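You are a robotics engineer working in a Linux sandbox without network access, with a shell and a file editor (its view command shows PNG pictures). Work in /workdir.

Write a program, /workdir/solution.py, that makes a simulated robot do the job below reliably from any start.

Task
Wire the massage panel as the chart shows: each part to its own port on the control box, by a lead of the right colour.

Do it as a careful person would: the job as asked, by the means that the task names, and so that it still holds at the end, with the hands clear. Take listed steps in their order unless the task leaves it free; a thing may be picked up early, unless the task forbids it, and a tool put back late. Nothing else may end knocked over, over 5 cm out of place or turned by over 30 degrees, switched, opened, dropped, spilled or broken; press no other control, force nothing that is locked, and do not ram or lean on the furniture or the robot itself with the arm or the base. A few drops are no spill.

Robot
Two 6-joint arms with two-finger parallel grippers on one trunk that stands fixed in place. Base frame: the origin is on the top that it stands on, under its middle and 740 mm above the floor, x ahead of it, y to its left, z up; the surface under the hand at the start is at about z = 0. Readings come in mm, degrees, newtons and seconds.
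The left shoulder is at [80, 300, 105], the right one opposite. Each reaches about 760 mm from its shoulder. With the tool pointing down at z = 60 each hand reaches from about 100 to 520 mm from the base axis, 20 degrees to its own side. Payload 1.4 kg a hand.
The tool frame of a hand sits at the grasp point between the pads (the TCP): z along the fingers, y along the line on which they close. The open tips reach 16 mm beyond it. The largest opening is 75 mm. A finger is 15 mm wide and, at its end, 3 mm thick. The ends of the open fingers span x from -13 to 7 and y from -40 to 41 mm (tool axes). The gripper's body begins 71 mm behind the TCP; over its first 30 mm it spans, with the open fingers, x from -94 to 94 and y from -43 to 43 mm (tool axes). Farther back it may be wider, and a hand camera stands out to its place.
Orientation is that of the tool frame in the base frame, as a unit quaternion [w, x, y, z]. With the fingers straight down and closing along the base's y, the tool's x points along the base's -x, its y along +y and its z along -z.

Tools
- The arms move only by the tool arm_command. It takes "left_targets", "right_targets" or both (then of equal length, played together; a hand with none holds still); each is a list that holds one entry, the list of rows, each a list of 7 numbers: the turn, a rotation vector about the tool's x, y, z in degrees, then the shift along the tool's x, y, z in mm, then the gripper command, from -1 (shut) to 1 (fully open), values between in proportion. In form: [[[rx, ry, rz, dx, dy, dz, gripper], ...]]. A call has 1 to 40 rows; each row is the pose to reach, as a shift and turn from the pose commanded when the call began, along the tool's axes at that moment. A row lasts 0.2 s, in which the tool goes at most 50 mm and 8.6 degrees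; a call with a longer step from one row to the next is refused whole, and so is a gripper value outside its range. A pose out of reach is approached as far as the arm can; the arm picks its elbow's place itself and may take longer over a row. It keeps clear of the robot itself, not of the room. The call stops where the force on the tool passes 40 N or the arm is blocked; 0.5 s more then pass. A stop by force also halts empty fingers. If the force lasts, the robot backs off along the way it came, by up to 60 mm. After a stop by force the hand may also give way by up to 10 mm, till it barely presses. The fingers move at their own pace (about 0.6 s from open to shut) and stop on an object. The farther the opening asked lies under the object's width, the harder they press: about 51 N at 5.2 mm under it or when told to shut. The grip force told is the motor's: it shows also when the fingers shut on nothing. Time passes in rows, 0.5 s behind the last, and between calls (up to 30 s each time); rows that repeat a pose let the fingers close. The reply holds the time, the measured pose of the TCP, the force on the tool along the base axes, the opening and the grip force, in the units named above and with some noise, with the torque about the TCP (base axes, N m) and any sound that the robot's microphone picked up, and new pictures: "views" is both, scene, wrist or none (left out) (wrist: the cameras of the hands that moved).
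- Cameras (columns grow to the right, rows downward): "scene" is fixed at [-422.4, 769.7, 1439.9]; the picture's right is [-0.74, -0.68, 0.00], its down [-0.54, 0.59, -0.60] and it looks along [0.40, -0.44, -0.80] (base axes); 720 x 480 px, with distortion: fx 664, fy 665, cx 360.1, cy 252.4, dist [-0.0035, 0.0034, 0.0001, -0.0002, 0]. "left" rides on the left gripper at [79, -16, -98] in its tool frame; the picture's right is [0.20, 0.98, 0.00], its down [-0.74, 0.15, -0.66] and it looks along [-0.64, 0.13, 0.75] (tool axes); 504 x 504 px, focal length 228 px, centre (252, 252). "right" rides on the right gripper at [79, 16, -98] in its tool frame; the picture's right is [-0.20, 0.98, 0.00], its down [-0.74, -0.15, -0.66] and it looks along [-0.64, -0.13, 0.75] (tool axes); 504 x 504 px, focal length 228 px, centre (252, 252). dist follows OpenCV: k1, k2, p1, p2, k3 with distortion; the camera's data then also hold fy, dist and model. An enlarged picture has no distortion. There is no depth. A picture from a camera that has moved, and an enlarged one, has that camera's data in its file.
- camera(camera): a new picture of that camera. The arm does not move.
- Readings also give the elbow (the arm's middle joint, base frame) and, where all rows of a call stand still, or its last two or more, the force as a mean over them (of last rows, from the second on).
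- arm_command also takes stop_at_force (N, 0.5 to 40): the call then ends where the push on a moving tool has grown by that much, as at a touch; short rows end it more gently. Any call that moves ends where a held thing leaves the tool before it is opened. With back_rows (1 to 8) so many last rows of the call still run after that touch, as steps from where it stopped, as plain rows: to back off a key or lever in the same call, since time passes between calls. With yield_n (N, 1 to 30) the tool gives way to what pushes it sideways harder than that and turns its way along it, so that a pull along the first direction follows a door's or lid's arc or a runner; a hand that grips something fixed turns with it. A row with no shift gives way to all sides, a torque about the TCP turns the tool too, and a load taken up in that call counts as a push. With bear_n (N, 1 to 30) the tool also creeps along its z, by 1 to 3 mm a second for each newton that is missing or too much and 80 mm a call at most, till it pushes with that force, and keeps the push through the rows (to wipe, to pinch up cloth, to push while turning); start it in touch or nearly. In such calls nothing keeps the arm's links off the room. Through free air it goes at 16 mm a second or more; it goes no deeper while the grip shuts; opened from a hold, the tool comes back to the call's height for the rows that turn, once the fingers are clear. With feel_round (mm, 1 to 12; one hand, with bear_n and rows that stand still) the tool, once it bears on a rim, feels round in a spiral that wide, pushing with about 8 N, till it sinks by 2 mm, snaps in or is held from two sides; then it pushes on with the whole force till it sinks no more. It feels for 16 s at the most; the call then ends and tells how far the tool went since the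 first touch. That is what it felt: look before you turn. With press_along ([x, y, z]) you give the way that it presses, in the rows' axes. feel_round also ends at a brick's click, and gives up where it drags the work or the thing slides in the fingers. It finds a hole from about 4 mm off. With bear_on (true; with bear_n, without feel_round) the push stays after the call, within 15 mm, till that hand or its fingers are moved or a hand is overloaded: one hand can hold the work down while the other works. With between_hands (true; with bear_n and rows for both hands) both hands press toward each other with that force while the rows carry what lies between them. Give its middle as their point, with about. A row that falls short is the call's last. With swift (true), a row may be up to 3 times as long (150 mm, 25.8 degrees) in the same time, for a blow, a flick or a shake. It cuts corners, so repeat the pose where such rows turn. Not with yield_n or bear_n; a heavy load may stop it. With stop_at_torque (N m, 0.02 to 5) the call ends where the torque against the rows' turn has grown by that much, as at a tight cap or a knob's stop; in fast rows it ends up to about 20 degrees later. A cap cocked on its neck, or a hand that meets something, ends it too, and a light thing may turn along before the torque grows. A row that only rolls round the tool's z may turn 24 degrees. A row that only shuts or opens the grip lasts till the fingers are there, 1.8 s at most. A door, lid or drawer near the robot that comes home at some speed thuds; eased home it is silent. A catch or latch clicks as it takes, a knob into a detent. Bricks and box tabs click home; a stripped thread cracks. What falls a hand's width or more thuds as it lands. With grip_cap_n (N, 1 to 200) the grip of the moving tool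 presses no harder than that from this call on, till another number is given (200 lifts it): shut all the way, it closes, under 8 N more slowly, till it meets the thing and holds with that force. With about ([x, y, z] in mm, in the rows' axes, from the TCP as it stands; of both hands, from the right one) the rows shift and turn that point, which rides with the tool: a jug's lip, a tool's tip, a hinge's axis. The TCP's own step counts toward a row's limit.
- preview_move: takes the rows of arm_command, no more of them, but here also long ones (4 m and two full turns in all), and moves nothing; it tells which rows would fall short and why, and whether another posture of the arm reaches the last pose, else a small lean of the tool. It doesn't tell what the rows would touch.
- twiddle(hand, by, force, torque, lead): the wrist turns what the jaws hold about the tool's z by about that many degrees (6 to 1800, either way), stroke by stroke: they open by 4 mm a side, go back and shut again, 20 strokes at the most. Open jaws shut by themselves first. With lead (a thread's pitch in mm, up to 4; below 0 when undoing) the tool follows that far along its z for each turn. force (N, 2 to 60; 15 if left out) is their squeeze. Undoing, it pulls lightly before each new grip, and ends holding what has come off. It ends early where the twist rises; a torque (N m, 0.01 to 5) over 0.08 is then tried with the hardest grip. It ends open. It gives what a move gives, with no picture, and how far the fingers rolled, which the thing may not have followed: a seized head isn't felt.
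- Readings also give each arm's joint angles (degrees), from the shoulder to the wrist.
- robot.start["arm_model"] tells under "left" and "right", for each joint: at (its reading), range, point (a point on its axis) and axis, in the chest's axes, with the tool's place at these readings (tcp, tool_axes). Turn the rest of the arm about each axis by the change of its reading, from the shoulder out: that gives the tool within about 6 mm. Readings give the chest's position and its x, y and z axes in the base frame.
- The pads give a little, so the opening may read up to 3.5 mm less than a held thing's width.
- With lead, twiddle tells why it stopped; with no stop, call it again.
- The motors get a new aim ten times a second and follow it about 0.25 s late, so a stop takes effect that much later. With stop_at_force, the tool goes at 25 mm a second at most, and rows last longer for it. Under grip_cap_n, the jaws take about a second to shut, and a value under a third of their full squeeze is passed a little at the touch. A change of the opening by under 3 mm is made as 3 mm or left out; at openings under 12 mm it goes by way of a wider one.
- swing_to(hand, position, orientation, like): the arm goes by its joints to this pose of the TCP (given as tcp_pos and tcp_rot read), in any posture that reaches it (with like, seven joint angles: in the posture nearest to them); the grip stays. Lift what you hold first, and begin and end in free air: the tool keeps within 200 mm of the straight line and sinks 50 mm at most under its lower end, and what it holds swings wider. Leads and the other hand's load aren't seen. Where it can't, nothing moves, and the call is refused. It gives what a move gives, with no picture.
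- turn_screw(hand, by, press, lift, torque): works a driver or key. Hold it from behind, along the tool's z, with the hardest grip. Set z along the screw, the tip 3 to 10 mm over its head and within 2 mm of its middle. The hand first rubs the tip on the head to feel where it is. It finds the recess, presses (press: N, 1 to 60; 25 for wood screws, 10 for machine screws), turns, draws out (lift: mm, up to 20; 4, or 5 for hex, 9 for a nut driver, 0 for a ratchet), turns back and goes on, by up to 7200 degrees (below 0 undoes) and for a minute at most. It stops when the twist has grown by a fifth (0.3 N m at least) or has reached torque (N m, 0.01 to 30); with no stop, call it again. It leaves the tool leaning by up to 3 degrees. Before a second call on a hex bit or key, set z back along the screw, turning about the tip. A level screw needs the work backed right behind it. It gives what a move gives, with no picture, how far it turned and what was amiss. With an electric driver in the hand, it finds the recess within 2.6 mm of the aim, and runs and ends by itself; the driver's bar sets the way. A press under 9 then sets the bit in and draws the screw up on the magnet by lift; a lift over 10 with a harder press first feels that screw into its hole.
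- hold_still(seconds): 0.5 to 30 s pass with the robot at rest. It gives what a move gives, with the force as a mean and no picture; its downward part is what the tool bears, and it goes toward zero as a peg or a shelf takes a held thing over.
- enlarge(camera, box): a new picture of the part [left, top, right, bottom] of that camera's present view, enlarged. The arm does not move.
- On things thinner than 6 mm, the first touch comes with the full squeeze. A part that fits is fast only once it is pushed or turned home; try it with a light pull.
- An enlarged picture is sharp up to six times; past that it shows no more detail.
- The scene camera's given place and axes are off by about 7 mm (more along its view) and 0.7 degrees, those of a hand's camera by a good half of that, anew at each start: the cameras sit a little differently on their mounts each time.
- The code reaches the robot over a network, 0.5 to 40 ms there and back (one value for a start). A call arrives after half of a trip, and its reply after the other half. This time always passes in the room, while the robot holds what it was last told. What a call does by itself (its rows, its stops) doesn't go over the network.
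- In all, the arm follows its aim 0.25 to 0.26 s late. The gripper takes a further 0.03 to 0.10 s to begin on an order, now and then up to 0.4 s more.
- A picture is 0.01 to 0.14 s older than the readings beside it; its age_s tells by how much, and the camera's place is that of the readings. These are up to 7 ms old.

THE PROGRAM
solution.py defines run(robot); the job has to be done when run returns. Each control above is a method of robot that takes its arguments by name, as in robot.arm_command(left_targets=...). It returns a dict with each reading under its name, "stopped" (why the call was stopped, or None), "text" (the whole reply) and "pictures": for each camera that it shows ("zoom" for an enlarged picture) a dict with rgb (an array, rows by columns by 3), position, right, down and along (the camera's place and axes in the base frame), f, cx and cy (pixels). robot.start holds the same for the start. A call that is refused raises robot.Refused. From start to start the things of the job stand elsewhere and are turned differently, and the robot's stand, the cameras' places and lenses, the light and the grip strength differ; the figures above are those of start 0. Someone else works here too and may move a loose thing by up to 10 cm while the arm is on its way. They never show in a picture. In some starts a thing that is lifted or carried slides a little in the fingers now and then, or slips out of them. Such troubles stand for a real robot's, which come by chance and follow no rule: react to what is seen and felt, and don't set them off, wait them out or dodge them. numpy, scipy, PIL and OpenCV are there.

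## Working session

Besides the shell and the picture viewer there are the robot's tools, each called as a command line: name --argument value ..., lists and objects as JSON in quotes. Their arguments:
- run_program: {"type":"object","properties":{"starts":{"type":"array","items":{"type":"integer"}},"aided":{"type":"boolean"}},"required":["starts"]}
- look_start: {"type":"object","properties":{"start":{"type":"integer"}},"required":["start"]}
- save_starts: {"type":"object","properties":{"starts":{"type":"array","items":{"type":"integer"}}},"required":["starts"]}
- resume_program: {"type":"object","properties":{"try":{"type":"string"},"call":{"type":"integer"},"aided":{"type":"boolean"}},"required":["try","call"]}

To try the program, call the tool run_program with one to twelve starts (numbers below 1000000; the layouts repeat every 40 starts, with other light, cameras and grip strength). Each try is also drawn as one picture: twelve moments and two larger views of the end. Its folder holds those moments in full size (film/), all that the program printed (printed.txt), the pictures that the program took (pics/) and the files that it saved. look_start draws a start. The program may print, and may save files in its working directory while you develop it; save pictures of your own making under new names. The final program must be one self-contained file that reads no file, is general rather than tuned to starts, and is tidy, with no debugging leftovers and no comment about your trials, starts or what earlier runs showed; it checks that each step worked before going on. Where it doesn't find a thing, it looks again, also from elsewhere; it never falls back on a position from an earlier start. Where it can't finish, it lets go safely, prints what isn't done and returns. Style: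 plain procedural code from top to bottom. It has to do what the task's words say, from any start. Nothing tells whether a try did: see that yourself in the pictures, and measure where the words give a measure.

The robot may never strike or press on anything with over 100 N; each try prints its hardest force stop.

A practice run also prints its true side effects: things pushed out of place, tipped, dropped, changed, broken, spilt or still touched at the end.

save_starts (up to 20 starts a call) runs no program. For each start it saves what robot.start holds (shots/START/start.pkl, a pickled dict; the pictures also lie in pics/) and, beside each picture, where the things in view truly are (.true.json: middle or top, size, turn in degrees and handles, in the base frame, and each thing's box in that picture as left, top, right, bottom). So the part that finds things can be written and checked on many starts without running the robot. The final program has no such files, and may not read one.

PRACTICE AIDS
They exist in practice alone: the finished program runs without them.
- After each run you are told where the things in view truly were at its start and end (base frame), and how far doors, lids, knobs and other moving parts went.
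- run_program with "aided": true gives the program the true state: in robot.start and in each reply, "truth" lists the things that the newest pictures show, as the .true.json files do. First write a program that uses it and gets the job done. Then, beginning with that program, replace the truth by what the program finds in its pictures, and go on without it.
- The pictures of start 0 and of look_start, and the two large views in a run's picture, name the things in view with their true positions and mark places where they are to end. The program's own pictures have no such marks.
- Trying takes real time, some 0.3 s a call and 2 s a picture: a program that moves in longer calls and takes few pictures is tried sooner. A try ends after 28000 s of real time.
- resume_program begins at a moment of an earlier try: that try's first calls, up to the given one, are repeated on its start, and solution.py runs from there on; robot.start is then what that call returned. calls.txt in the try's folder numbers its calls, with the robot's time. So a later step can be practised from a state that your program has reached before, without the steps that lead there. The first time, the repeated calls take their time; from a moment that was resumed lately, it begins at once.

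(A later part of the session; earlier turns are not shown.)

run_program --starts '[30,34,36,70,74,76,110,114,33,37,39,38]' --aided true

```text
start 30: the program ran to its end; ended at 1115 s after 791 calls; force stops 0; side effects: none; picture: runs/041_start30/film.png
truly, at the start (base frame, mm): grey lead middle [391.0, 218.0, 3.0]; grey plug middle [248.0, 217.0, 6.0], turned -90.0 degrees; grey plug middle [535.0, 217.0, 6.0], turned -90.0 degrees; grey lead middle [391.0, -222.0, 3.0]; grey plug middle [248.0, -223.0, 6.0], turned -90.0 degrees; grey plug middle [535.0, -223.0, 6.0], turned -90.0 degrees; grey lead middle [335.0, 299.0, 3.0]; grey plug middle [200.0, 251.0, 6.0], turned -70.0 degrees; grey plug middle [471.0, 348.0, 6.0], turned -70.0 degrees; grey lead middle [388.0, -340.0, 3.0]; grey plug middle [245.0, -357.0, 6.0], turned -84.0 degrees; grey plug middle [531.0, -324.0, 6.0], turned -84.0 degrees; red lead middle [391.0, 256.0, 3.0]; red plug middle [248.0, 256.0, 6.0], turned -90.0 degrees; red plug middle [535.0, 256.0, 6.0], turned -90.0 degrees; blue lead middle [391.0, -260.0, 3.0]
truly, at the end (base frame, mm): grey lead middle [472.0, 95.0, 88.0]; grey plug middle [427.0, 46.0, 47.0], turned -28.0 degrees; grey plug middle [496.0, 142.0, 47.0], turned 6.0 degrees; grey lead middle [394.0, 70.0, 70.0]; grey plug middle [427.0, -18.0, 47.0], turned 1.0 degrees; grey plug middle [336.0, 142.0, 47.0], turned 29.0 degrees; grey lead middle [450.0, -71.0, 64.0]; grey plug middle [427.0, 13.0, 47.0], turned -160.0 degrees; grey plug middle [496.0, -147.0, 48.0], turned -88.0 degrees; grey lead middle [404.0, -118.0, 70.0]; grey plug middle [427.0, -51.0, 47.0], turned -150.0 degrees; grey plug middle [336.0, -147.0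, 47.0], turned 137.0 degrees; red lead middle [463.0, -15.0, 58.0]; red plug middle [391.0, -39.0, 48.0], turned -169.0 degrees; red plug middle [511.0, -3.0, 48.0], turned 157.0 degrees; blue lead middle [376.0, 45.0, 65.0]
All seven parts are wired.

start 34: the program ran to its end; ended at 1295 s after 897 calls; force stops 0; side effects: none; picture: runs/041_start34/film.png
truly, at the start (base frame, mm): grey lead middle [356.0, 253.0, 3.0]; grey plug middle [212.0, 253.0, 6.0], turned -90.0 degrees; grey plug middle [500.0, 253.0, 6.0], turned -90.0 degrees; grey lead middle [356.0, -187.0, 3.0]; grey plug middle [500.0, -187.0, 6.0], turned -90.0 degrees; grey lead middle [399.0, 359.0, 3.0]; grey plug middle [255.0, 358.0, 6.0], turned -90.0 degrees; grey plug middle [543.0, 360.0, 6.0], turned -90.0 degrees; grey lead middle [303.0, -287.0, 3.0]; grey plug middle [160.0, -296.0, 6.0], turned -87.0 degrees; grey plug middle [447.0, -279.0, 6.0], turned -87.0 degrees; red lead middle [356.0, 291.0, 3.0]; red plug middle [212.0, 291.0, 6.0], turned -90.0 degrees; red plug middle [500.0, 291.0, 6.0], turned -90.0 degrees; blue lead middle [344.0, -230.0, 3.0]; blue plug middle [198.0, -234.0, 6.0], turned -88.0 degrees
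truly, at the end (base frame, mm): grey lead middle [407.0, 134.0, 58.0]; grey plug middle [392.0, 81.0, 47.0], turned -19.0 degrees; grey plug middle [461.0, 178.0, 47.0], turned -15.0 degrees; grey lead middle [367.0, 104.0, 75.0]; grey plug middle [392.0, 17.0, 47.0], turned -1.0 degrees; grey plug middle [301.0, 178.0, 47.0], turned 30.0 degrees; grey lead middle [423.0, -39.0, 53.0]; grey plug middle [392.0, 49.0, 47.0], turned -161.0 degrees; grey plug middle [461.0, -112.0, 47.0], turned -68.0 degrees; grey lead middle [375.0, -80.0, 73.0]; grey plug middle [392.0, -15.0, 47.0], turned -150.0 degrees; grey plug middle [302.0, -112.0, 48.0], turned 137.0 degrees; red lead middle [431.0, 16.0, 60.0]; red plug middle [356.0, -3.0, 47.0], turned -168.0 degrees; red plug middle [476.0, 33.0, 47.0], turned 167.0 degrees; blue lead middle [339.0, 81.0, 64.0]
M3: the fingers missed the plug.
All seven parts are wired.

start 36: the program ran to its end; ended at 1321 s after 880 calls; force stops 0; side effects: none; picture: runs/041_start36/film.png
truly, at the start (base frame, mm): grey lead middle [356.0, 253.0, 3.0]; grey plug middle [212.0, 253.0, 6.0], turned -90.0 degrees; grey plug middle [500.0, 253.0, 6.0], turned -90.0 degrees; grey lead middle [356.0, -187.0, 3.0]; grey plug middle [212.0, -187.0, 6.0], turned -90.0 degrees; grey plug middle [500.0, -187.0, 6.0], turned -90.0 degrees; grey lead middle [430.0, 367.0, 3.0]; grey plug middle [288.0, 345.0, 6.0], turned -81.0 degrees; grey plug middle [572.0, 390.0, 6.0], turned -81.0 degrees; grey lead middle [299.0, -247.0, 4.0]; grey plug middle [443.0, -260.0, 6.0], turned -98.0 degrees; red lead middle [356.0, 291.0, 3.0]; red plug middle [212.0, 291.0, 6.0], turned -90.0 degrees; red plug middle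 [500.0, 291.0, 6.0], turned -90.0 degrees; blue lead middle [375.0, -257.0, 3.0]; blue plug middle [516.0, -294.0, 6.0], turned -104.0 degrees
truly, at the end (base frame, mm): grey lead middle [404.0, 141.0, 63.0]; grey plug middle [392.0, 81.0, 47.0], turned -9.0 degrees; grey plug middle [461.0, 178.0, 47.0], turned -16.0 degrees; grey lead middle [368.0, 104.0, 76.0]; grey plug middle [392.0, 17.0, 47.0], turned -2.0 degrees; grey plug middle [301.0, 178.0, 47.0], turned 30.0 degrees; grey lead middle [433.0, -26.0, 62.0]; grey plug middle [392.0, 49.0, 47.0], turned -161.0 degrees; grey plug middle [461.0, -112.0, 47.0], turned -158.0 degrees; grey lead middle [379.0, -85.0, 88.0]; grey plug middle [392.0, -15.0, 48.0], turned -150.0 degrees; grey plug middle [301.0, -112.0, 47.0], turned 137.0 degrees; red lead middle [427.0, 19.0, 57.0]; red plug middle [355.0, -3.0, 47.0], turned -169.0 degrees; red plug middle [476.0, 33.0, 47.0], turned 166.0 degrees; blue lead middle [341.0, 80.0, 65.0]
M1: the plug sits badly in the fingers.
M2: the fingers missed the plug.
All seven parts are wired.

start 70: the program ran to its end; ended at 1124 s after 777 calls; force stops 0; side effects: none; picture: runs/041_start70/film.png
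truly, at the start (base frame, mm): grey lead middle [391.0, 218.0, 3.0]; grey plug middle [248.0, 217.0, 6.0], turned -90.0 degrees; grey plug middle [535.0, 217.0, 6.0], turned -90.0 degrees; grey lead middle [391.0, -222.0, 3.0]; grey plug middle [248.0, -223.0, 6.0], turned -90.0 degrees; grey plug middle [535.0, -223.0, 6.0], turned -90.0 degrees; grey lead middle [335.0, 299.0, 3.0]; grey plug middle [200.0, 251.0, 6.0], turned -70.0 degrees; grey plug middle [471.0, 348.0, 6.0], turned -70.0 degrees; grey lead middle [388.0, -340.0, 3.0]; grey plug middle [245.0, -357.0, 6.0], turned -84.0 degrees; grey plug middle [531.0, -324.0, 6.0], turned -84.0 degrees; red lead middle [391.0, 256.0, 3.0]; red plug middle [248.0, 256.0, 6.0], turned -90.0 degrees; red plug middle [535.0, 256.0, 6.0], turned -90.0 degrees; blue lead middle [391.0, -260.0, 3.0]
truly, at the end (base frame, mm): grey lead middle [475.0, 87.0, 95.0]; grey plug middle [427.0, 46.0, 47.0], turned -27.0 degrees; grey plug middle [496.0, 142.0, 47.0], turned -4.0 degrees; grey lead middle [391.0, 69.0, 67.0]; grey plug middle [427.0, -18.0, 47.0], turned 1.0 degrees; grey plug middle [336.0, 142.0, 47.0], turned 29.0 degrees; grey lead middle [451.0, -70.0, 65.0]; grey plug middle [427.0, 13.0, 47.0], turned -161.0 degrees; grey plug middle [496.0, -147.0, 48.0], turned -88.0 degrees; grey lead middle [401.0, -116.0, 68.0]; grey plug middle [427.0, -51.0, 48.0], turned -150.0 degrees; grey plug middle [336.0, -148.0, 47.0], turned 136.0 degrees; red lead middle [464.0, -16.0, 60.0]; red plug middle [391.0, -38.0, 47.0], turned -169.0 degrees; red plug middle [511.0, -3.0, 48.0], turned 157.0 degrees; blue lead middle [375.0, 49.0, 71.0]
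All seven parts are wired.

start 74: the program ran to its end; ended at 1518 s after 1017 calls; force stops 0; side effects: none; picture: runs/041_start74/film.png
truly, at the start (base frame, mm): grey lead middle [356.0, 253.0, 3.0]; grey plug middle [212.0, 253.0, 6.0], turned -90.0 degrees; grey plug middle [500.0, 253.0, 6.0], turned -90.0 degrees; grey lead middle [356.0, -187.0, 3.0]; grey plug middle [500.0, -187.0, 6.0], turned -90.0 degrees; grey lead middle [399.0, 359.0, 3.0]; grey plug middle [255.0, 358.0, 6.0], turned -90.0 degrees; grey plug middle [543.0, 360.0, 6.0], turned -90.0 degrees; grey lead middle [303.0, -287.0, 3.0]; grey plug middle [160.0, -296.0, 6.0], turned -87.0 degrees; grey plug middle [447.0, -279.0, 6.0], turned -87.0 degrees; red lead middle [356.0, 291.0, 3.0]; red plug middle [212.0, 291.0, 6.0], turned -90.0 degrees; red plug middle [500.0, 291.0, 6.0], turned -90.0 degrees; blue lead middle [344.0, -230.0, 3.0]; blue plug middle [490.0, -225.0, 6.0], turned -88.0 degrees
truly, at the end (base frame, mm): grey lead middle [422.0, 139.0, 87.0]; grey plug middle [392.0, 81.0, 47.0], turned -19.0 degrees; grey plug middle [461.0, 178.0, 47.0], turned -15.0 degrees; grey lead middle [334.0, 82.0, 75.0]; grey plug middle [392.0, 17.0, 48.0], turned 87.0 degrees; grey plug middle [301.0, 178.0, 47.0], turned -60.0 degrees; grey lead middle [436.0, -25.0, 61.0]; grey plug middle [392.0, 49.0, 47.0], turned -159.0 degrees; grey plug middle [461.0, -112.0, 47.0], turned -158.0 degrees; grey lead middle [376.0, -80.0, 76.0]; grey plug middle [392.0, -15.0, 47.0], turned -150.0 degrees; grey plug middle [301.0, -112.0, 48.0], turned 137.0 degrees; red lead middle [427.0, 18.0, 55.0]; red plug middle [355.0, -3.0, 48.0], turned -169.0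 degrees; red plug middle [476.0, 33.0, 47.0], turned 167.0 degrees; blue lead middle [344.0, 80.0, 65.0]
M3: the free end can't be had.
M3: the plug can't be taken where it was seen.
All seven parts are wired.

start 76: the program ran to its end; ended at 1244 s after 807 calls; force stops 0; side effects: none; picture: runs/041_start76/film.png
truly, at the start (base frame, mm): grey lead middle [356.0, 253.0, 3.0]; grey plug middle [212.0, 253.0, 6.0], turned -90.0 degrees; grey plug middle [500.0, 253.0, 6.0], turned -90.0 degrees; grey lead middle [356.0, -187.0, 3.0]; grey plug middle [212.0, -187.0, 6.0], turned -90.0 degrees; grey plug middle [500.0, -187.0, 6.0], turned -90.0 degrees; grey lead middle [430.0, 367.0, 3.0]; grey plug middle [288.0, 345.0, 6.0], turned -81.0 degrees; grey plug middle [572.0, 390.0, 6.0], turned -81.0 degrees; grey lead middle [299.0, -247.0, 4.0]; grey plug middle [156.0, -238.0, 6.0], turned -95.0 degrees; grey plug middle [443.0, -260.0, 6.0], turned -98.0 degrees; red lead middle [356.0, 291.0, 3.0]; red plug middle [212.0, 291.0, 6.0], turned -90.0 degrees; red plug middle [500.0, 291.0, 6.0], turned -90.0 degrees; blue lead middle [375.0, -257.0, 3.0]
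truly, at the end (base frame, mm): grey lead middle [406.0, 141.0, 63.0]; grey plug middle [392.0, 81.0, 47.0], turned -9.0 degrees; grey plug middle [461.0, 178.0, 47.0], turned -16.0 degrees; grey lead middle [368.0, 104.0, 76.0]; grey plug middle [392.0, 17.0, 47.0], turned -2.0 degrees; grey plug middle [301.0, 178.0, 47.0], turned 30.0 degrees; grey lead middle [412.0, -39.0, 65.0]; grey plug middle [392.0, 49.0, 48.0], turned -161.0 degrees; grey plug middle [461.0, -112.0, 47.0], turned -69.0 degrees; grey lead middle [300.0, -234.0, 3.0]; grey plug middle [157.0, -238.0, 6.0], turned -95.0 degrees; grey plug middle [443.0, -214.0, 6.0], turned -82.0 degrees; red lead middle [429.0, 12.0, 61.0]; red plug middle [356.0, -3.0, 47.0], turned -169.0 degrees; red plug middle [476.0, 34.0, 48.0], turned -103.0 degrees; blue lead middle [343.0, 80.0, 67.0]
M1: the plug sits badly in the fingers.
M4: no grey lead is in reach.
M4: no grey lead is in reach.
enough

start 110: the program ran to its end; ended at 1152 s after 805 calls; force stops 0; side effects: none; picture: runs/041_start110/film.png
truly, at the start (base frame, mm): grey lead middle [391.0, 218.0, 3.0]; grey plug middle [248.0, 217.0, 6.0], turned -90.0 degrees; grey plug middle [535.0, 217.0, 6.0], turned -90.0 degrees; grey lead middle [391.0, -222.0, 3.0]; grey plug middle [248.0, -223.0, 6.0], turned -90.0 degrees; grey plug middle [535.0, -223.0, 6.0], turned -90.0 degrees; grey lead middle [335.0, 299.0, 3.0]; grey plug middle [200.0, 251.0, 6.0], turned -70.0 degrees; grey plug middle [471.0, 348.0, 6.0], turned -70.0 degrees; grey lead middle [388.0, -340.0, 3.0]; grey plug middle [245.0, -357.0, 6.0], turned -84.0 degrees; grey plug middle [531.0, -324.0, 6.0], turned -84.0 degrees; red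 lead middle [391.0, 256.0, 3.0]; red plug middle [248.0, 256.0, 6.0], turned -90.0 degrees; red plug middle [535.0, 256.0, 6.0], turned -90.0 degrees; blue lead middle [391.0, -260.0, 3.0]
truly, at the end (base frame, mm): grey lead middle [458.0, 97.0, 66.0]; grey plug middle [427.0, 45.0, 47.0], turned -29.0 degrees; grey plug middle [496.0, 143.0, 48.0], turned -5.0 degrees; grey lead middle [404.0, 69.0, 76.0]; grey plug middle [428.0, -19.0, 47.0], turned -2.0 degrees; grey plug middle [337.0, 142.0, 48.0], turned 30.0 degrees; grey lead middle [451.0, -71.0, 65.0]; grey plug middle [427.0, 13.0, 47.0], turned -161.0 degrees; grey plug middle [496.0, -147.0, 47.0], turned -90.0 degrees; grey lead middle [404.0, -116.0, 69.0]; grey plug middle [427.0, -51.0, 47.0], turned -150.0 degrees; grey plug middle [337.0, -147.0, 48.0], turned 137.0 degrees; red lead middle [465.0, -15.0, 58.0]; red plug middle [391.0, -38.0, 47.0], turned -169.0 degrees; red plug middle [511.0, -2.0, 47.0], turned 157.0 degrees; blue lead middle [375.0, 46.0, 63.0]
M2: the fingers missed the plug.
All seven parts are wired.

start 114: the program ran to its end; ended at 1257 s after 865 calls; force stops 0; side effects: none; picture: runs/041_start114/film.png
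truly, at the start (base frame, mm): grey lead middle [356.0, 253.0, 3.0]; grey plug middle [212.0, 253.0, 6.0], turned -90.0 degrees; grey plug middle [500.0, 253.0, 6.0], turned -90.0 degrees; grey lead middle [356.0, -187.0, 3.0]; grey plug middle [212.0, -187.0, 6.0], turned -90.0 degrees; grey plug middle [500.0, -187.0, 6.0], turned -90.0 degrees; grey lead middle [399.0, 359.0, 3.0]; grey plug middle [255.0, 358.0, 6.0], turned -90.0 degrees; grey plug middle [543.0, 360.0, 6.0], turned -90.0 degrees; grey lead middle [303.0, -287.0, 3.0]; grey plug middle [160.0, -296.0, 6.0], turned -87.0 degrees; grey plug middle [447.0, -279.0, 6.0], turned -87.0 degrees; red lead middle [356.0, 291.0, 3.0]; red plug middle [212.0, 291.0, 6.0], turned -90.0 degrees; red plug middle [500.0, 291.0, 6.0], turned -90.0 degrees; blue lead middle [344.0, -230.0, 3.0]
truly, at the end (base frame, mm): grey lead middle [420.0, 139.0, 82.0]; grey plug middle [392.0, 81.0, 47.0], turned -18.0 degrees; grey plug middle [461.0, 178.0, 47.0], turned -14.0 degrees; grey lead middle [369.0, 105.0, 82.0]; grey plug middle [392.0, 17.0, 47.0], turned -1.0 degrees; grey plug middle [301.0, 178.0, 48.0], turned 30.0 degrees; grey lead middle [439.0, -23.0, 61.0]; grey plug middle [392.0, 49.0, 47.0], turned -159.0 degrees; grey plug middle [461.0, -112.0, 47.0], turned -158.0 degrees; grey lead middle [377.0, -80.0, 76.0]; grey plug middle [392.0, -15.0, 47.0], turned -150.0 degrees; grey plug middle [301.0, -112.0, 47.0], turned 136.0 degrees; red lead middle [429.0, 18.0, 58.0]; red plug middle [355.0, -3.0, 47.0], turned -169.0 degrees; red plug middle [476.0, 33.0, 48.0], turned 167.0 degrees; blue lead middle [342.0, 80.0, 67.0]
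All seven parts are wired.

start 33: the program ran to its end; ended at 884 s after 634 calls; force stops 0; side effects: none; picture: runs/041_start33/film.png
truly, at the start (base frame, mm): grey lead middle [391.0, 288.0, 3.0]; grey plug middle [248.0, 288.0, 6.0], turned -90.0 degrees; grey plug middle [535.0, 288.0, 6.0], turned -90.0 degrees; grey lead middle [391.0, -152.0, 3.0]; grey plug middle [248.0, -152.0, 6.0], turned -90.0 degrees; grey plug middle [535.0, -152.0, 6.0], turned -90.0 degrees; grey lead middle [397.0, 404.0, 3.0]; grey plug middle [255.0, 383.0, 6.0], turned -82.0 degrees; grey lead middle [401.0, -276.0, 3.0]; grey plug middle [257.0, -280.0, 6.0], turned -88.0 degrees; grey plug middle [545.0, -271.0, 6.0], turned -88.0 degrees; red lead middle [376.0, 321.0, 3.0]; red plug middle [233.0, 318.0, 6.0], turned -89.0 degrees; red plug middle [520.0, 324.0, 6.0], turned -89.0 degrees; blue lead middle [442.0, -209.0, 3.0]; blue plug middle [297.0, -192.0, 6.0], turned -97.0 degrees
truly, at the end (base frame, mm): grey lead middle [448.0, 162.0, 65.0]; grey plug middle [430.0, 107.0, 47.0], turned -10.0 degrees; grey plug middle [501.0, 203.0, 47.0], turned -6.0 degrees; grey lead middle [391.0, -160.0, 3.0]; grey plug middle [248.0, -152.0, 6.0], turned -91.0 degrees; grey plug middle [533.0, -153.0, 6.0], turned -81.0 degrees; grey lead middle [319.0, 379.0, 12.0]; grey plug middle [251.0, 374.0, 13.0], turned -84.0 degrees; grey plug middle [393.0, 397.0, 13.0], turned -12.0 degrees; grey lead middle [401.0, -276.0, 3.0]; grey plug middle [257.0, -280.0, 6.0], turned -88.0 degrees; grey plug middle [545.0, -271.0, 6.0], turned -88.0 degrees; red lead middle [376.0, 321.0, 3.0]; red plug middle [233.0, 318.0, 6.0], turned -89.0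 degrees; red plug middle [520.0, 324.0, 6.0], turned -87.0 degrees; blue lead middle [376.0, 107.0, 64.0]
M2: stopped in row 7 (right hand): the held thing left the tool; the commanded pose is now the measured one.
M2: the plug sits badly in the fingers.
M2: the plug can't be taken where it was seen.
enough

start 37: the program ran to its end; ended at 1138 s after 787 calls; force stops 0; side effects: none; picture: runs/041_start37/film.png
truly, at the start (base frame, mm): grey lead middle [356.0, 253.0, 3.0]; grey plug middle [212.0, 253.0, 6.0], turned -90.0 degrees; grey plug middle [500.0, 253.0, 6.0], turned -90.0 degrees; grey lead middle [356.0, -187.0, 3.0]; grey plug middle [500.0, -187.0, 6.0], turned -90.0 degrees; grey lead middle [424.0, 339.0, 3.0]; grey plug middle [281.0, 325.0, 6.0], turned -84.0 degrees; grey plug middle [567.0, 354.0, 6.0], turned -84.0 degrees; grey lead middle [350.0, -313.0, 3.0]; grey plug middle [207.0, -325.0, 6.0], turned -85.0 degrees; grey plug middle [493.0, -300.0, 6.0], turned -85.0 degrees; red lead middle [356.0, 291.0, 3.0]; red plug middle [212.0, 291.0, 6.0], turned -90.0 degrees; red plug middle [500.0, 291.0, 6.0], turned -90.0 degrees; blue lead middle [345.0, -221.0, 3.0]; blue plug middle [491.0, -224.0, 6.0], turned -91.0 degrees
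truly, at the end (base frame, mm): grey lead middle [427.0, 131.0, 91.0]; grey plug middle [392.0, 81.0, 47.0], turned -18.0 degrees; grey plug middle [461.0, 178.0, 47.0], turned -14.0 degrees; grey lead middle [368.0, 105.0, 81.0]; grey plug middle [392.0, 17.0, 47.0], turned -2.0 degrees; grey plug middle [301.0, 178.0, 47.0], turned 29.0 degrees; grey lead middle [432.0, -26.0, 61.0]; grey plug middle [392.0, 49.0, 47.0], turned -160.0 degrees; grey plug middle [461.0, -112.0, 47.0], turned -158.0 degrees; grey lead middle [376.0, -80.0, 75.0]; grey plug middle [392.0, -15.0, 47.0], turned -150.0 degrees; grey plug middle [301.0, -112.0, 48.0], turned 137.0 degrees; red lead middle [427.0, 16.0, 56.0]; red plug middle [355.0, -3.0, 48.0], turned -169.0 degrees; red plug middle [476.0, 33.0, 47.0], turned 166.0 degrees; blue lead middle [340.0, 80.0, 65.0]
All seven parts are wired.

start 39: the program ran to its end; ended at 1147 s after 801 calls; force stops 0; side effects: none; picture: runs/041_start39/film.png
truly, at the start (base frame, mm): grey lead middle [356.0, 253.0, 3.0]; grey plug middle [212.0, 253.0, 6.0], turned -90.0 degrees; grey plug middle [500.0, 253.0, 6.0], turned -90.0 degrees; grey lead middle [356.0, -187.0, 3.0]; grey plug middle [500.0, -187.0, 6.0], turned -90.0 degrees; grey lead middle [362.0, 374.0, 3.0]; grey plug middle [218.0, 373.0, 6.0], turned -90.0 degrees; grey plug middle [505.0, 375.0, 6.0], turned -90.0 degrees; grey lead middle [333.0, -292.0, 3.0]; grey plug middle [191.0, -314.0, 6.0], turned -81.0 degrees; grey plug middle [475.0, -270.0, 6.0], turned -81.0 degrees; red lead middle [356.0, 291.0, 3.0]; red plug middle [212.0, 291.0, 6.0], turned -90.0 degrees; red plug middle [500.0, 291.0, 6.0], turned -90.0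 degrees; blue lead middle [356.0, -225.0, 3.0]; blue plug middle [502.0, -225.0, 6.0], turned -90.0 degrees
truly, at the end (base frame, mm): grey lead middle [407.0, 141.0, 63.0]; grey plug middle [392.0, 81.0, 48.0], turned -10.0 degrees; grey plug middle [461.0, 178.0, 47.0], turned -16.0 degrees; grey lead middle [368.0, 105.0, 77.0]; grey plug middle [392.0, 17.0, 47.0], turned -1.0 degrees; grey plug middle [301.0, 178.0, 47.0], turned 29.0 degrees; grey lead middle [415.0, -36.0, 64.0]; grey plug middle [392.0, 49.0, 47.0], turned -161.0 degrees; grey plug middle [461.0, -112.0, 47.0], turned -68.0 degrees; grey lead middle [370.0, -83.0, 72.0]; grey plug middle [392.0, -15.0, 47.0], turned -150.0 degrees; grey plug middle [301.0, -112.0, 48.0], turned 136.0 degrees; red lead middle [428.0, 22.0, 59.0]; red plug middle [356.0, -3.0, 47.0], turned -169.0 degrees; red plug middle [476.0, 33.0, 48.0], turned 167.0 degrees; blue lead middle [343.0, 80.0, 67.0]
All seven parts are wired.

start 38: the program ran to its end; ended at 1221 s after 832 calls; force stops 0; side effects: none; picture: runs/041_start38/film.png
truly, at the start (base frame, mm): grey lead middle [356.0, 253.0, 3.0]; grey plug middle [500.0, 253.0, 6.0], turned -90.0 degrees; grey lead middle [356.0, -187.0, 3.0]; grey plug middle [212.0, -187.0, 6.0], turned -90.0 degrees; grey plug middle [500.0, -187.0, 6.0], turned -90.0 degrees; grey lead middle [281.0, 349.0, 3.0]; grey plug middle [137.0, 345.0, 6.0], turned -88.0 degrees; grey plug middle [425.0, 353.0, 6.0], turned -88.0 degrees; grey lead middle [391.0, -303.0, 3.0]; grey plug middle [248.0, -292.0, 6.0], turned -94.0 degrees; grey plug middle [535.0, -314.0, 6.0], turned -94.0 degrees; red lead middle [356.0, 291.0, 3.0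]; red plug middle [212.0, 291.0, 6.0], turned -90.0 degrees; red plug middle [500.0, 291.0, 6.0], turned -90.0 degrees; blue lead middle [366.0, -243.0, 3.0]; blue plug middle [220.0, -228.0, 6.0], turned -96.0 degrees
truly, at the end (base frame, mm): grey lead middle [418.0, 137.0, 73.0]; grey plug middle [392.0, 81.0, 47.0], turned -19.0 degrees; grey plug middle [461.0, 178.0, 47.0], turned -14.0 degrees; grey lead middle [431.0, -27.0, 66.0]; grey plug middle [392.0, 49.0, 47.0], turned -91.0 degrees; grey plug middle [461.0, -112.0, 47.0], turned -68.0 degrees; grey lead middle [368.0, -71.0, 64.0]; grey plug middle [392.0, -15.0, 47.0], turned -160.0 degrees; grey plug middle [301.0, -113.0, 47.0], turned -134.0 degrees; grey lead middle [363.0, 106.0, 86.0]; grey plug middle [392.0, 17.0, 47.0], turned 0.0 degrees; grey plug middle [301.0, 178.0, 48.0], turned 30.0 degrees; red lead middle [430.0, 14.0, 58.0]; red plug middle [355.0, -3.0, 48.0], turned -169.0 degrees; red plug middle [476.0, 33.0, 48.0], turned 167.0 degrees; blue lead middle [340.0, 81.0, 63.0]
All seven parts are wired.
```

```bash
cd /workdir/runs; for r in 041_start34 041_start36 041_start110 041_start76 041_start33; do echo $r; grep -v ' ring \| push \| plans \| fitting \|\[\]$\| rim ' $r/notes.txt | grep -B9 'TROUBLE the\|TROUBLE st' | sed 's/centre=//g; s/azimuth/az/g' | cut -c1-175 | head -32; done
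```

```text
041_start34
541   feel (-1.4 -1.4 -10.6) [-1.9 -1.00 24.7] True
542   eased (-0.1 -0.1 -6.8) [-2.9 -1.7 8.6]
545 ===== M3 1 t 754.3
549  look left (-10.0 199.0 15.0) [{(14.8 179.7 20.3) az=171.7 pitch=22.6 roll=0 fit=0.98}]
552  side {(14.8 179.7 20.3) az=171.7 pitch=22.6 roll=0 fit=0.98} {(14.9 182.9 23.5) az=172.9 pitch=30.8 roll=0 fit=0.67}
552 free {(14.9 182.9 23.5) az=172.9 pitch=30.8 roll=0 fit=0.67} left {wall=[(-68.5 125.1 36.0) 120 17] az=119.5 tilt=17 cost=21.9}
554 pick {(14.5 180.2 23.7) az=173.0 pitch=34.3 roll=0 fit=0.91} {cost=10.0 point=(20.2 179.5 27.7) az=173.0 tilt=-5 gap=28.0 back=7}
559   probe (2.2 -4.2 2.6) [0.50 -0.20 17.7]
561   gap 0.00 44.8
561 TROUBLE the fingers missed the plug
041_start36
309  side {(-20.8 262.8 14.0) az=102.5 pitch=38.6 roll=0 fit=0.81} {(-18.1 260.1 8.1) az=110.3 pitch=19.5 roll=0 fit=0.73}
309 free {(-18.1 260.1 8.1) az=110.3 pitch=19.5 roll=0 fit=0.73} left {wall=[(68.5 125.1 36.0) 60 17] az=74.6 tilt=17 cost=16.9}
312 pick {(-17.9 259.9 8.7) az=110.8 pitch=20.4 roll=0 fit=0.85} {cost=0.00 point=(-15.6 253.8 11.1) az=110.8 tilt=-15 gap=28.0 back=7}
315   probe (-0.0 0.6 -2.8) [0.20 -0.10 0.20]
317   gap 10.7 54.5
318   held {angle=28.0 ahead=17.8 fit=1.6} tilt 42.7 [90]
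320   held {angle=28.0 ahead=17.8 fit=1.6} tilt 42.8 [90]
322   held {angle=28.0 ahead=17.8 fit=1.5} tilt 42.8 [90]
324   held {angle=28.0 ahead=17.8 fit=1.6} tilt 42.9 [90]
324 TROUBLE the plug sits badly in the fingers
--
430   feel (-1.4 0.6 -9.1) [-1.40 -0.30 24.3] True
431   eased (0.1 -0.4 -6.0) [-1.30 1.10 6.6]
434 ===== M2 1 t 623.5
439  look right (-10.0 -199.0 15.0) [{(1.8 -202.7 6.0) az=241.6 pitch=-2.2 roll=0 fit=0.88} {(59.8 -247.7 6.2) az=7.9 pitch=2.5 roll=0 fit=0.63}]
439 free {(1.8 -202.7 6.0) az=241.6 pitch=-2.2 roll=0 fit=0.88} right {wall=[(74.0 -122.8 36.0) 285 17] az=-66.8 tilt=17 cost=34.9}
441 pick {(0.0 -200.6 8.2) az=244.1 pitch=-3.2 roll=45 fit=0.82} {cost=23.0 point=(3.1 -194.3 7.8) az=244.1 tilt=-10 gap=19.0 back=7}
446   probe (-0.7 -1.2 1.7) [1.40 1.6 7.0]
448   gap 14.7 53.9
451   rolled gap 22 0.00 41.7
451 TROUBLE the fingers missed the plug
041_start110
405   feel (-1.0 1.0 -10.1) [-3.3 2.1 24.5] True
406   eased (0.4 -0.1 -6.5) [-0.90 1.00 6.4]
409 ===== M2 1 t 591.9
413  look right (-10.0 -199.0 15.0) [{(-0.2 -202.7 5.6) az=242.8 pitch=-0.73 roll=0 fit=0.91} {(115.2 -221.8 5.7) az=359.8 pitch=0.47 roll=0 fit=0.57}]
413 free {(-0.2 -202.7 5.6) az=242.8 pitch=-0.73 roll=0 fit=0.91} right {wall=[(74.0 -122.8 36.0) 285 17] az=-76.8 tilt=17 cost=50.9}
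415 pick {(-2.3 -201.4 8.1) az=244.7 pitch=0.20 roll=45 fit=0.87} {cost=20.0 point=(0.7 -195.1 8.1) az=254.7 tilt=-15 gap=28.0 back=7}
419   probe (0.1 -3.2 1.5) [0.00 0.70 7.8]
421   gap 15.1 59.3
424   rolled gap 22 0.00 43.9
424 TROUBLE the fingers missed the plug
041_start76
310  side {(-21.1 262.8 13.9) az=100.7 pitch=35.9 roll=0 fit=0.83} {(-19.0 261.9 8.9) az=108.3 pitch=20.6 roll=0 fit=0.75}
310 free {(-19.0 261.9 8.9) az=108.3 pitch=20.6 roll=0 fit=0.75} left {wall=[(68.5 125.1 36.0) 60 17] az=74.6 tilt=17 cost=16.9}
313 pick {(-19.3 260.6 9.5) az=109.6 pitch=21.4 roll=0 fit=0.86} {cost=0.00 point=(-17.2 254.5 12.1) az=109.6 tilt=-15 gap=28.0 back=7}
316   probe (0.2 -0.2 -2.5) [-0.50 -0.90 1.10]
318   gap 10.9 53.6
319   held {angle=67.0 ahead=17.2 fit=1.5} tilt 81.9 [89]
321   held {angle=59.0 ahead=17.8 fit=1.42} tilt 74.1 [89]
323   held {angle=59.0 ahead=17.8 fit=1.48} tilt 74.1 [89]
325   held {angle=59.0 ahead=17.8 fit=1.5} tilt 74.2 [89]
325 TROUBLE the plug sits badly in the fingers
041_start33
485   held {angle=34.0 ahead=-2.8 fit=1.36} tilt 9.6 [11]
488   held {angle=25.0 ahead=-4.2 fit=1.9} tilt 1.3 [12]
490   held {angle=86.0 ahead=-1.6 fit=1.7} tilt 59.1 [9]
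492   held {angle=-5.0 ahead=-4.2 fit=1.7} tilt 32.2 [8]
494   held {angle=85.0 ahead=-1.6 fit=1.9} tilt 56.9 [7]
496   held {angle=85.0 ahead=-1.6 fit=1.7} tilt 57.3 [9]
498   held {angle=85.0 ahead=-1.40 fit=1.8} tilt 54.8 [7]
500   held {angle=87.0 ahead=-1.6 fit=1.6} tilt 53.5 [5]
507 STOP stopped in row 7 (right hand): the held thing left the tool; the commanded pose is now the measured one
507 TROUBLE stopped in row 7 (right hand): the held thing left the tool; the commanded pose is now the measured one
--
559   hop 1 aim (-2.7 -0.0 -6.2) tip (-1.4 1.0 -2.3) miss (0.2 -5.9) [0.50 2.2 5.4]
562   hop 2 aim (-2.5 -4.7 -6.2) tip (-3.3 -1.4 -2.3) miss (2.4 -4.1) [-0.30 4.6 3.2]
565   hop 3 aim (-0.6 -8.0 -6.2) tip (-1.2 -1.5 -1.4) miss (0.5 -4.9) [-1.20 5.1 0.10]
568   hop 4 aim (-0.2 -12.0 -6.2) tip (-2.5 -3.1 -2.3) miss (2.0 -3.3) [-0.40 5.7 2.1]
571   hop 5 aim (1.4 -14.6 -6.2) tip (-2.3 -3.7 -1.0) miss (1.7 -4.6) [-1.8 7.5 -0.30]
574   hop 6 aim (2.7 -18.3 -6.2) tip (-1.8 -4.0 0.3) miss (0.3 -6.4) [-1.40 8.6 -0.10]
577   held {angle=104.0 ahead=14.2 fit=1.8} tilt 68.6 [2]
579   held {angle=103.0 ahead=14.2 fit=1.8} tilt 67.6 [2]
581   held {angle=28.0 ahead=8.2 fit=1.8} tilt 7.7 [2]
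581 TROUBLE the plug sits badly in the fingers
--
596  look right (-10.0 -199.0 15.0) [{(-1.3 -190.2 9.5) az=346.9 pitch=20.0 roll=0 fit=0.58}]
598  look right (-10.0 -199.0 15.0) [{(-0.1 -191.4 9.1) az=345.4 pitch=18.5 roll=0 fit=0.59}]
600  look right (-10.0 -199.0 15.0) [{(-0.6 -189.9 5.3) az=331.0 pitch=1.21 roll=0 fit=0.80} {(110.5 -214.3 6.3) az=10.5 pitch=3.7 roll=0 fit=0.62}]
600 free {(-0.6 -189.9 5.3) az=331.0 pitch=1.21 roll=0 fit=0.80} None None
609 [heard: pop]
622 panel (0.3 -1.3) 0.00 0.57
622 ===== M2 0 t 859.6
626  look left (-175.9 297.2 6.0) [{(-171.6 315.4 7.6) az=167.6 pitch=-11.9 roll=0 fit=0.58}]
628 pick {(-174.6 313.0 14.2) az=142.1 pitch=36.7 roll=0 fit=0.52} {cost=0.00 point=(-170.2 309.6 18.4) az=142.1 tilt=-15 gap=28.0 back=7}
628 TROUBLE the plug can't be taken where it was seen
```

```bash
cd /workdir/src && cat > q7.py <<'E'
import glob,re,sys
rows=[]
for f in sorted(glob.glob('/workdir/runs/03[4-9]_start*/notes.txt')+glob.glob('/workdir/runs/04*_start*/notes.txt')):
    L=open(f).read().split('\n'); step=''; i=0
    for i,l in enumerate(L):
        if '=====' in l: step=' '.join(l.split()[2:4])
        if re.match(r'\d+   gap ',l) and not any('REGRIP' in x for x in L[i+1:i+3]):
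            gaps=[float(l.split()[2])]; fits=[]; j=i+1
            while 'rolled' in L[j]: gaps.append(float(L[j].split()[4])); j+=1
            while ' held ' in L[j]:
                m=re.search(r'angle=(\S+) ahead=(\S+) fit=([-\d.]+)',L[j]); fits.append((float(m[3]),float(m[2]),float(m[1]))); j+=1
            out='?'; walls=0
            for k in range(j,len(L)):
                if ' rim ' in L[k]: walls+=.5
                if 'TROUBLE' in L[k]: out=L[k].split('TROUBLE ')[1][:32]; break
                if '=====' in L[k] or k==len(L)-1: out='ok'; break
            pk=[x for x in L[max(0,i-8):i] if ' pick ' in x]; pr=[x for x in L[max(0,i-3):i] if 'probe' in x]
            rows.append((f.split('/')[-2],l.split()[0],step,gaps,fits,out,walls,pk[-1] if pk else '',pr[-1] if pr else ''))
print(len(rows),'picks; bad',sum(r[5]!='ok' for r in rows))
import numpy as np
for lo,hi in ((0,1.4),(1.4,1.7),(1.7,1.85),(1.85,2),(2,2.2),(2.2,4)):
    s=[r for r in rows if len(r[4])>1 and lo<=max(r[4][1:])[0]<hi]; print(lo,hi,len(s),'bad',sum(r[5]!='ok' for r in s),'rewall',sum(r[6]>1 for r in s))
print('rolled:')
for r in rows:
    if len(r[3])>1 or r[5]!='ok' or (r[4] and max(r[4])[0]<1.9):
        m=re.search(r'centre=\((.*?)\) azimuth=(\S+) pitch=(\S+) roll=(\S+)',r[7]); p=re.search(r'probe \((.*?)\)',r[8])
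        print(r[0][:3],r[0][9:],r[1],r[2],m and m.groups(),p and p[1].split()[2],r[3],max(r[4]) if r[4] else '',r[5][4:26],r[6])
E
python3 q7.py | sed "s/'//g" | cut -c1-165; python3 w.py 4 400 041_start36:312,318 041_start76:313,319 041_start36:441 041_start110:415 041_start34:554 041_start33:485
```

```text
944 picks; bad 26
0 1.4 1 bad 1 rewall 0
1.4 1.7 4 bad 3 rewall 0
1.7 1.85 12 bad 2 rewall 2
1.85 2 65 bad 1 rewall 0
2 2.2 198 bad 1 rewall 0
2.2 4 610 bad 10 rewall 6
rolled:
034 183 112 BATT 1 (16.5 -125.6 20.9, 267.4, 12.7, 45) -1.1 [15.5, 10.9] (2.5, 7.4, 60.0)  1.0
035 69 183 HAND 0 (-161.2 -240.6 5.5, 172.5, -1.02, 0) 4.7 [10.7] (2.0, 7.4, 14.0) plug sits badly in the 0
036 1 658 HEAT 1 (1.0 -243.6 5.6, 274.9, 3.0, 0) -2.2 [11.0] (2.2, 6.0, 68.0) plug did not go in 1.0
036 14 751 M4 1 (-2.7 -233.1 6.9, 233.9, -1.39, 45) -1.6 [15.9, 11.5] (2.3, 7.0, 84.0)  1.0
036 17 409 M2 1 (20.1 -201.5 7.9, 251.6, 1.15, 45) -2.1 [15.7, 10.8] (2.4, 6.6, 90.0)  1.0
036 18 416 M2 1 (19.4 -202.4 8.3, 251.6, 3.6, 45) -1.1 [15.5, 11.1] (2.4, 6.6, 89.0)  1.0
036 2 436 M2 1 (-11.1 -161.4 17.3, 224.7, -0.30, 45) -1.4 [14.4, 15.2, 10.9] (1.9, 17.8, 90.0)  1.0
036 2 661 HEAT 1 (1.2 -224.9 5.6, 248.9, 0.35, 0) -1.6 [10.9] (2.5, 5.4, 86.0) plug did not go in 1.0
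036 40 428 M2 1 (7.8 -202.8 8.1, 245.9, 4.8, 45) 1.3 [15.9, 11.2] (1.7, 8.4, 80.0)  1.0
036 44 749 M4 1 (-1.4 -230.0 6.8, 233.7, -1.21, 45) -2.1 [16.0, 11.1] (2.5, 7.8, 88.0)  1.0
037 15 666 HEAT 1 (-9.3 -220.5 6.0, 246.1, 4.4, 0) -3.2 [11.1] (2.6, 2.2, 84.0) plug did not go in 1.0
037 15 774 M4 0 (-206.5 -332.5 8.7, 179.4, 24.9, 0) -2.3 [10.7] (1.7, 8.2, 48.0)  1.0
037 24 58 BATT 0 (-234.4 113.3 5.6, 107.8, -0.12, 0) -0.3 [11.2] (2.8, 6.0, 74.0) plug did not go in 2.0
037 24 238 BATT 0 (-231.1 94.2 14.5, 156.1, 37.1, 0) -2.7 [0.0]  fingers missed the plu 0
037 24 254 BATT 0 (-226.4 97.7 9.7, 171.6, -8.2, 45) -3.6 [15.8, 11.2] (2.4, 5.6, 87.0)  1.0
037 25 641 HEAT 1 (-12.3 -236.9 5.5, 267.6, 0.33, 0) -0.5 [11.0] (2.4, 5.0, 68.0) plug did not go in 1.0
037 27 626 HEAT 1 (-11.3 -228.2 4.5, 249.1, -1.11, 0) -1.7 [10.8] (2.3, 4.6, 79.0) plug did not go in 1.0
037 5 648 HEAT 1 (10.1 -220.1 5.9, 245.3, 1.7, 0) -2.9 [11.2] (2.5, -1.0, 14.0) plug did not go in 0
037 55 454 M2 1 (13.1 -202.4 7.5, 249.6, 2.9, 45) 0.0 [15.4, 11.2] (2.1, 5.8, 80.0)  1.0
037 55 673 HEAT 1 (-7.8 -232.2 5.8, 271.4, 3.5, 0) -2.6 [11.2] (2.3, 5.8, 68.0) plug did not go in 1.0
037 55 777 M4 0 (-204.6 -335.1 11.9, 180.7, 30.7, 0) -1.8 [10.5] (1.8, 8.2, 83.0)  1.0
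037 6 431 M2 1 (3.6 -201.9 6.3, 250.2, 3.8, 45) 2.7 [15.2, 10.9] (1.9, 7.4, 83.0)  1.0
038 11 453 M2 1 (-17.7 -200.5 8.3, 238.9, 5.3, 45) 2.5 [14.7, 10.8] (1.9, 10.4, 78.0)  1.0
038 12 434 M2 1 (28.4 -202.3 8.0, 254.7, 1.7, 45) -1.1 [15.6, 11.2] (2.2, 5.0, 88.0)  1.0
038 21 906 M4 1 (-10.7 -242.8 7.5, 241.3, 2.6, 45) -2.1 [15.1, 11.2] (2.4, 5.6, 76.0)  1.0
038 42 430 M2 1 (17.4 -201.8 8.1, 252.2, 2.4, 45) -1.2 [15.7, 11.3] (2.3, 5.6, 87.0)  1.0
038 46 425 M2 0 (-220.2 297.2 5.8, 179.0, 1.29, 0) -0.1 [11.0] (1.8, 8.0, 78.0)  1.0
038 46 487 M2 1 (-15.1 -200.6 6.2, 242.4, 0.37, 0) 2.8 [15.6, 11.0] (2.0, 8.2, 79.0)  1.0
038 64 430 M2 1 (-4.6 -200.2 6.3, 241.3, 1.18, 0) 2.7 [15.2, 10.8] (1.9, 10.2, 79.0)  1.0
038 67 779 M4 1 (-10.0 -242.8 8.1, 240.9, 3.8, 45) -2.3 [15.6, 11.2] (2.3, 4.6, 77.0)  1.0
038 69 169 HAND 0 (-160.7 -240.6 4.6, 172.5, -0.25, 0) 5.1 [10.7] (1.8, 10.2, 84.0) panel has shifted 2.5
038 69 273 HAND 0 (-153.1 -167.3 10.4, 165.9, 8.5, 45) -0.1 [0.0]  fingers missed the plu 0
038 7 340 M1 1 (-14.9 259.1 5.3, 115.5, -0.03, 0) -0.8 [8.7] (1.35, 17.2, 36.0) plug is not in the fin 0
038 7 485 M2 1 (-17.3 -199.6 7.4, 238.0, -0.45, 45) 1.7 [15.9, 11.1] (2.0, 9.2, 81.0)  1.0
038 7 731 HEAT 1 (-6.3 -232.9 5.9, 261.7, 3.4, 0) -1.2 [11.1] (2.3, 6.0, 66.0) plug did not go in 5.0
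038 7 921 HEAT 1 (-15.7 -228.3 5.4, 216.7, 2.1, 0) 0.4 [0.0]  fingers missed the plu 0
038 8 649 HEAT 1 (1.7 -223.0 5.6, 266.3, 0.62, 0) -2.1 [15.7, 11.2] (2.4, 7.8, 76.0)  1.0
039 104 436 M2 1 (3.0 -201.7 7.3, 243.5, 1.41, 45) 0.8 [16.0, 11.3] (2.0, 5.6, 76.0)  1.0
039 104 562 M3 1 (-30.4 173.8 24.2, 155.8, 38.3, 45) -1.5 [16.0, 11.3] (2.5, 7.2, 47.0)  1.0
039 109 800 M4 1 (-9.0 -241.3 7.6, 240.7, 0.61, 45) -0.9 [15.3, 10.9] (2.2, 8.6, 90.0)  1.0
039 13 384 M2 0 None 108.3 [0.0]  fingers missed the plu 0
039 14 421 M2 1 (40.2 -202.0 8.0, 258.2, -0.87, 45) -0.3 [15.9, 11.1] (2.2, 5.8, 90.0)  1.0
039 16 315 M1 1 (-23.8 261.0 9.1, 113.3, 21.2, 0) -2.4 [10.8] (1.45, 14.6, 36.0) plug sits badly in the 0
039 16 845 M4 1 (-4.3 -240.9 7.3, 240.4, 0.95, 45) -2.1 [15.5, 11.2] (2.4, 8.2, 82.0)  1.0
039 29 111 BATT 1 (-42.6 241.9 5.3, 46.8, 0.66, 0) -1.8 [14.6, 15.6, 11.2] (2.6, 8.2, 70.0)  1.0
039 29 816 M4 1 (-9.4 -243.4 8.4, 241.4, 3.3, 45) -3.2 [15.2, 11.2] (2.4, 5.2, 78.0)  1.0
039 45 422 M2 1 (31.5 -202.0 8.0, 254.8, 0.20, 45) -0.9 [15.4, 10.9] (2.4, 6.8, 88.0)  1.0
039 47 793 M4 1 (22.2 -222.5 7.6, 243.6, 0.93, 45) -0.7 [5.6]  fingers missed the plu 0
039 47 813 M4 1 (27.0 -238.5 7.9, 247.1, 0.27, 45) -0.8 [15.3, 15.3, 10.9] (2.1, 13.2, 100.0)  1.0
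039 48 802 M4 1 (-21.6 -263.9 5.1, 241.6, 0.84, 0) -0.7 [10.8] (2.1, 6.2, 75.0) plug sits badly in the 1.0
039 9 419 M2 1 (16.1 -201.8 8.1, 251.0, 5.1, 45) -1.2 [15.5, 11.1] (2.0, 5.8, 74.0)  1.0
041 110 421 M2 1 (-2.3 -201.4 8.1, 244.7, 0.20, 45) 1.5 [15.1, 0.0]  fingers missed the plu 0
041 110 441 M2 1 (6.2 -204.2 7.7, 254.8, -2.0, 45) 0.3 [14.8, 10.9] (2.0, 8.8, 83.0)  1.0
041 30 430 M2 1 (-3.1 -200.9 7.9, 243.6, 0.02, 45) 0.7 [15.2, 10.8] (1.9, 7.2, 81.0)  1.0
041 33 433 M2 1 (-26.9 -199.8 8.8, 239.0, 6.0, 45) -0.8 [10.8] (1.8, 6.0, 106.0) ped in row 7 (right ha 2.5
041 33 530 M2 1 (95.9 -82.5 24.7, 198.8, 38.4, 0) 0.3 [10.8] (2.2, 13.0, 96.0) plug sits badly in the 1.0
041 34 433 M2 1 (2.8 -203.1 7.6, 245.3, 0.06, 45) 1.4 [15.5, 11.1] (2.0, 6.0, 76.0)  1.0
041 34 561 M3 1 (14.5 180.2 23.7, 173.0, 34.3, 0) 2.6 [0.0]  fingers missed the plu 0
041 36 317 M1 1 (-17.9 259.9 8.7, 110.8, 20.4, 0) -2.8 [10.7] (1.6, 17.8, 28.0) plug sits badly in the 0
041 36 448 M2 1 (0.0 -200.6 8.2, 244.1, -3.2, 45) 1.7 [14.7, 0.0]  fingers missed the plu 0
041 70 413 M2 1 (-2.8 -201.2 7.8, 243.3, 2.2, 45) -0.2 [15.0, 11.2] (2.0, 4.8, 76.0)  1.0
041 76 318 M1 1 (-19.3 260.6 9.5, 109.6, 21.4, 0) -2.5 [10.9] (1.5, 17.8, 59.0) plug sits badly in the 0
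041 76 674 HEAT 1 (-2.8 -215.1 8.5, 230.4, 3.9, 45) -1.3 [14.8, 10.9] (2.6, 8.6, 91.0)  1.0
```

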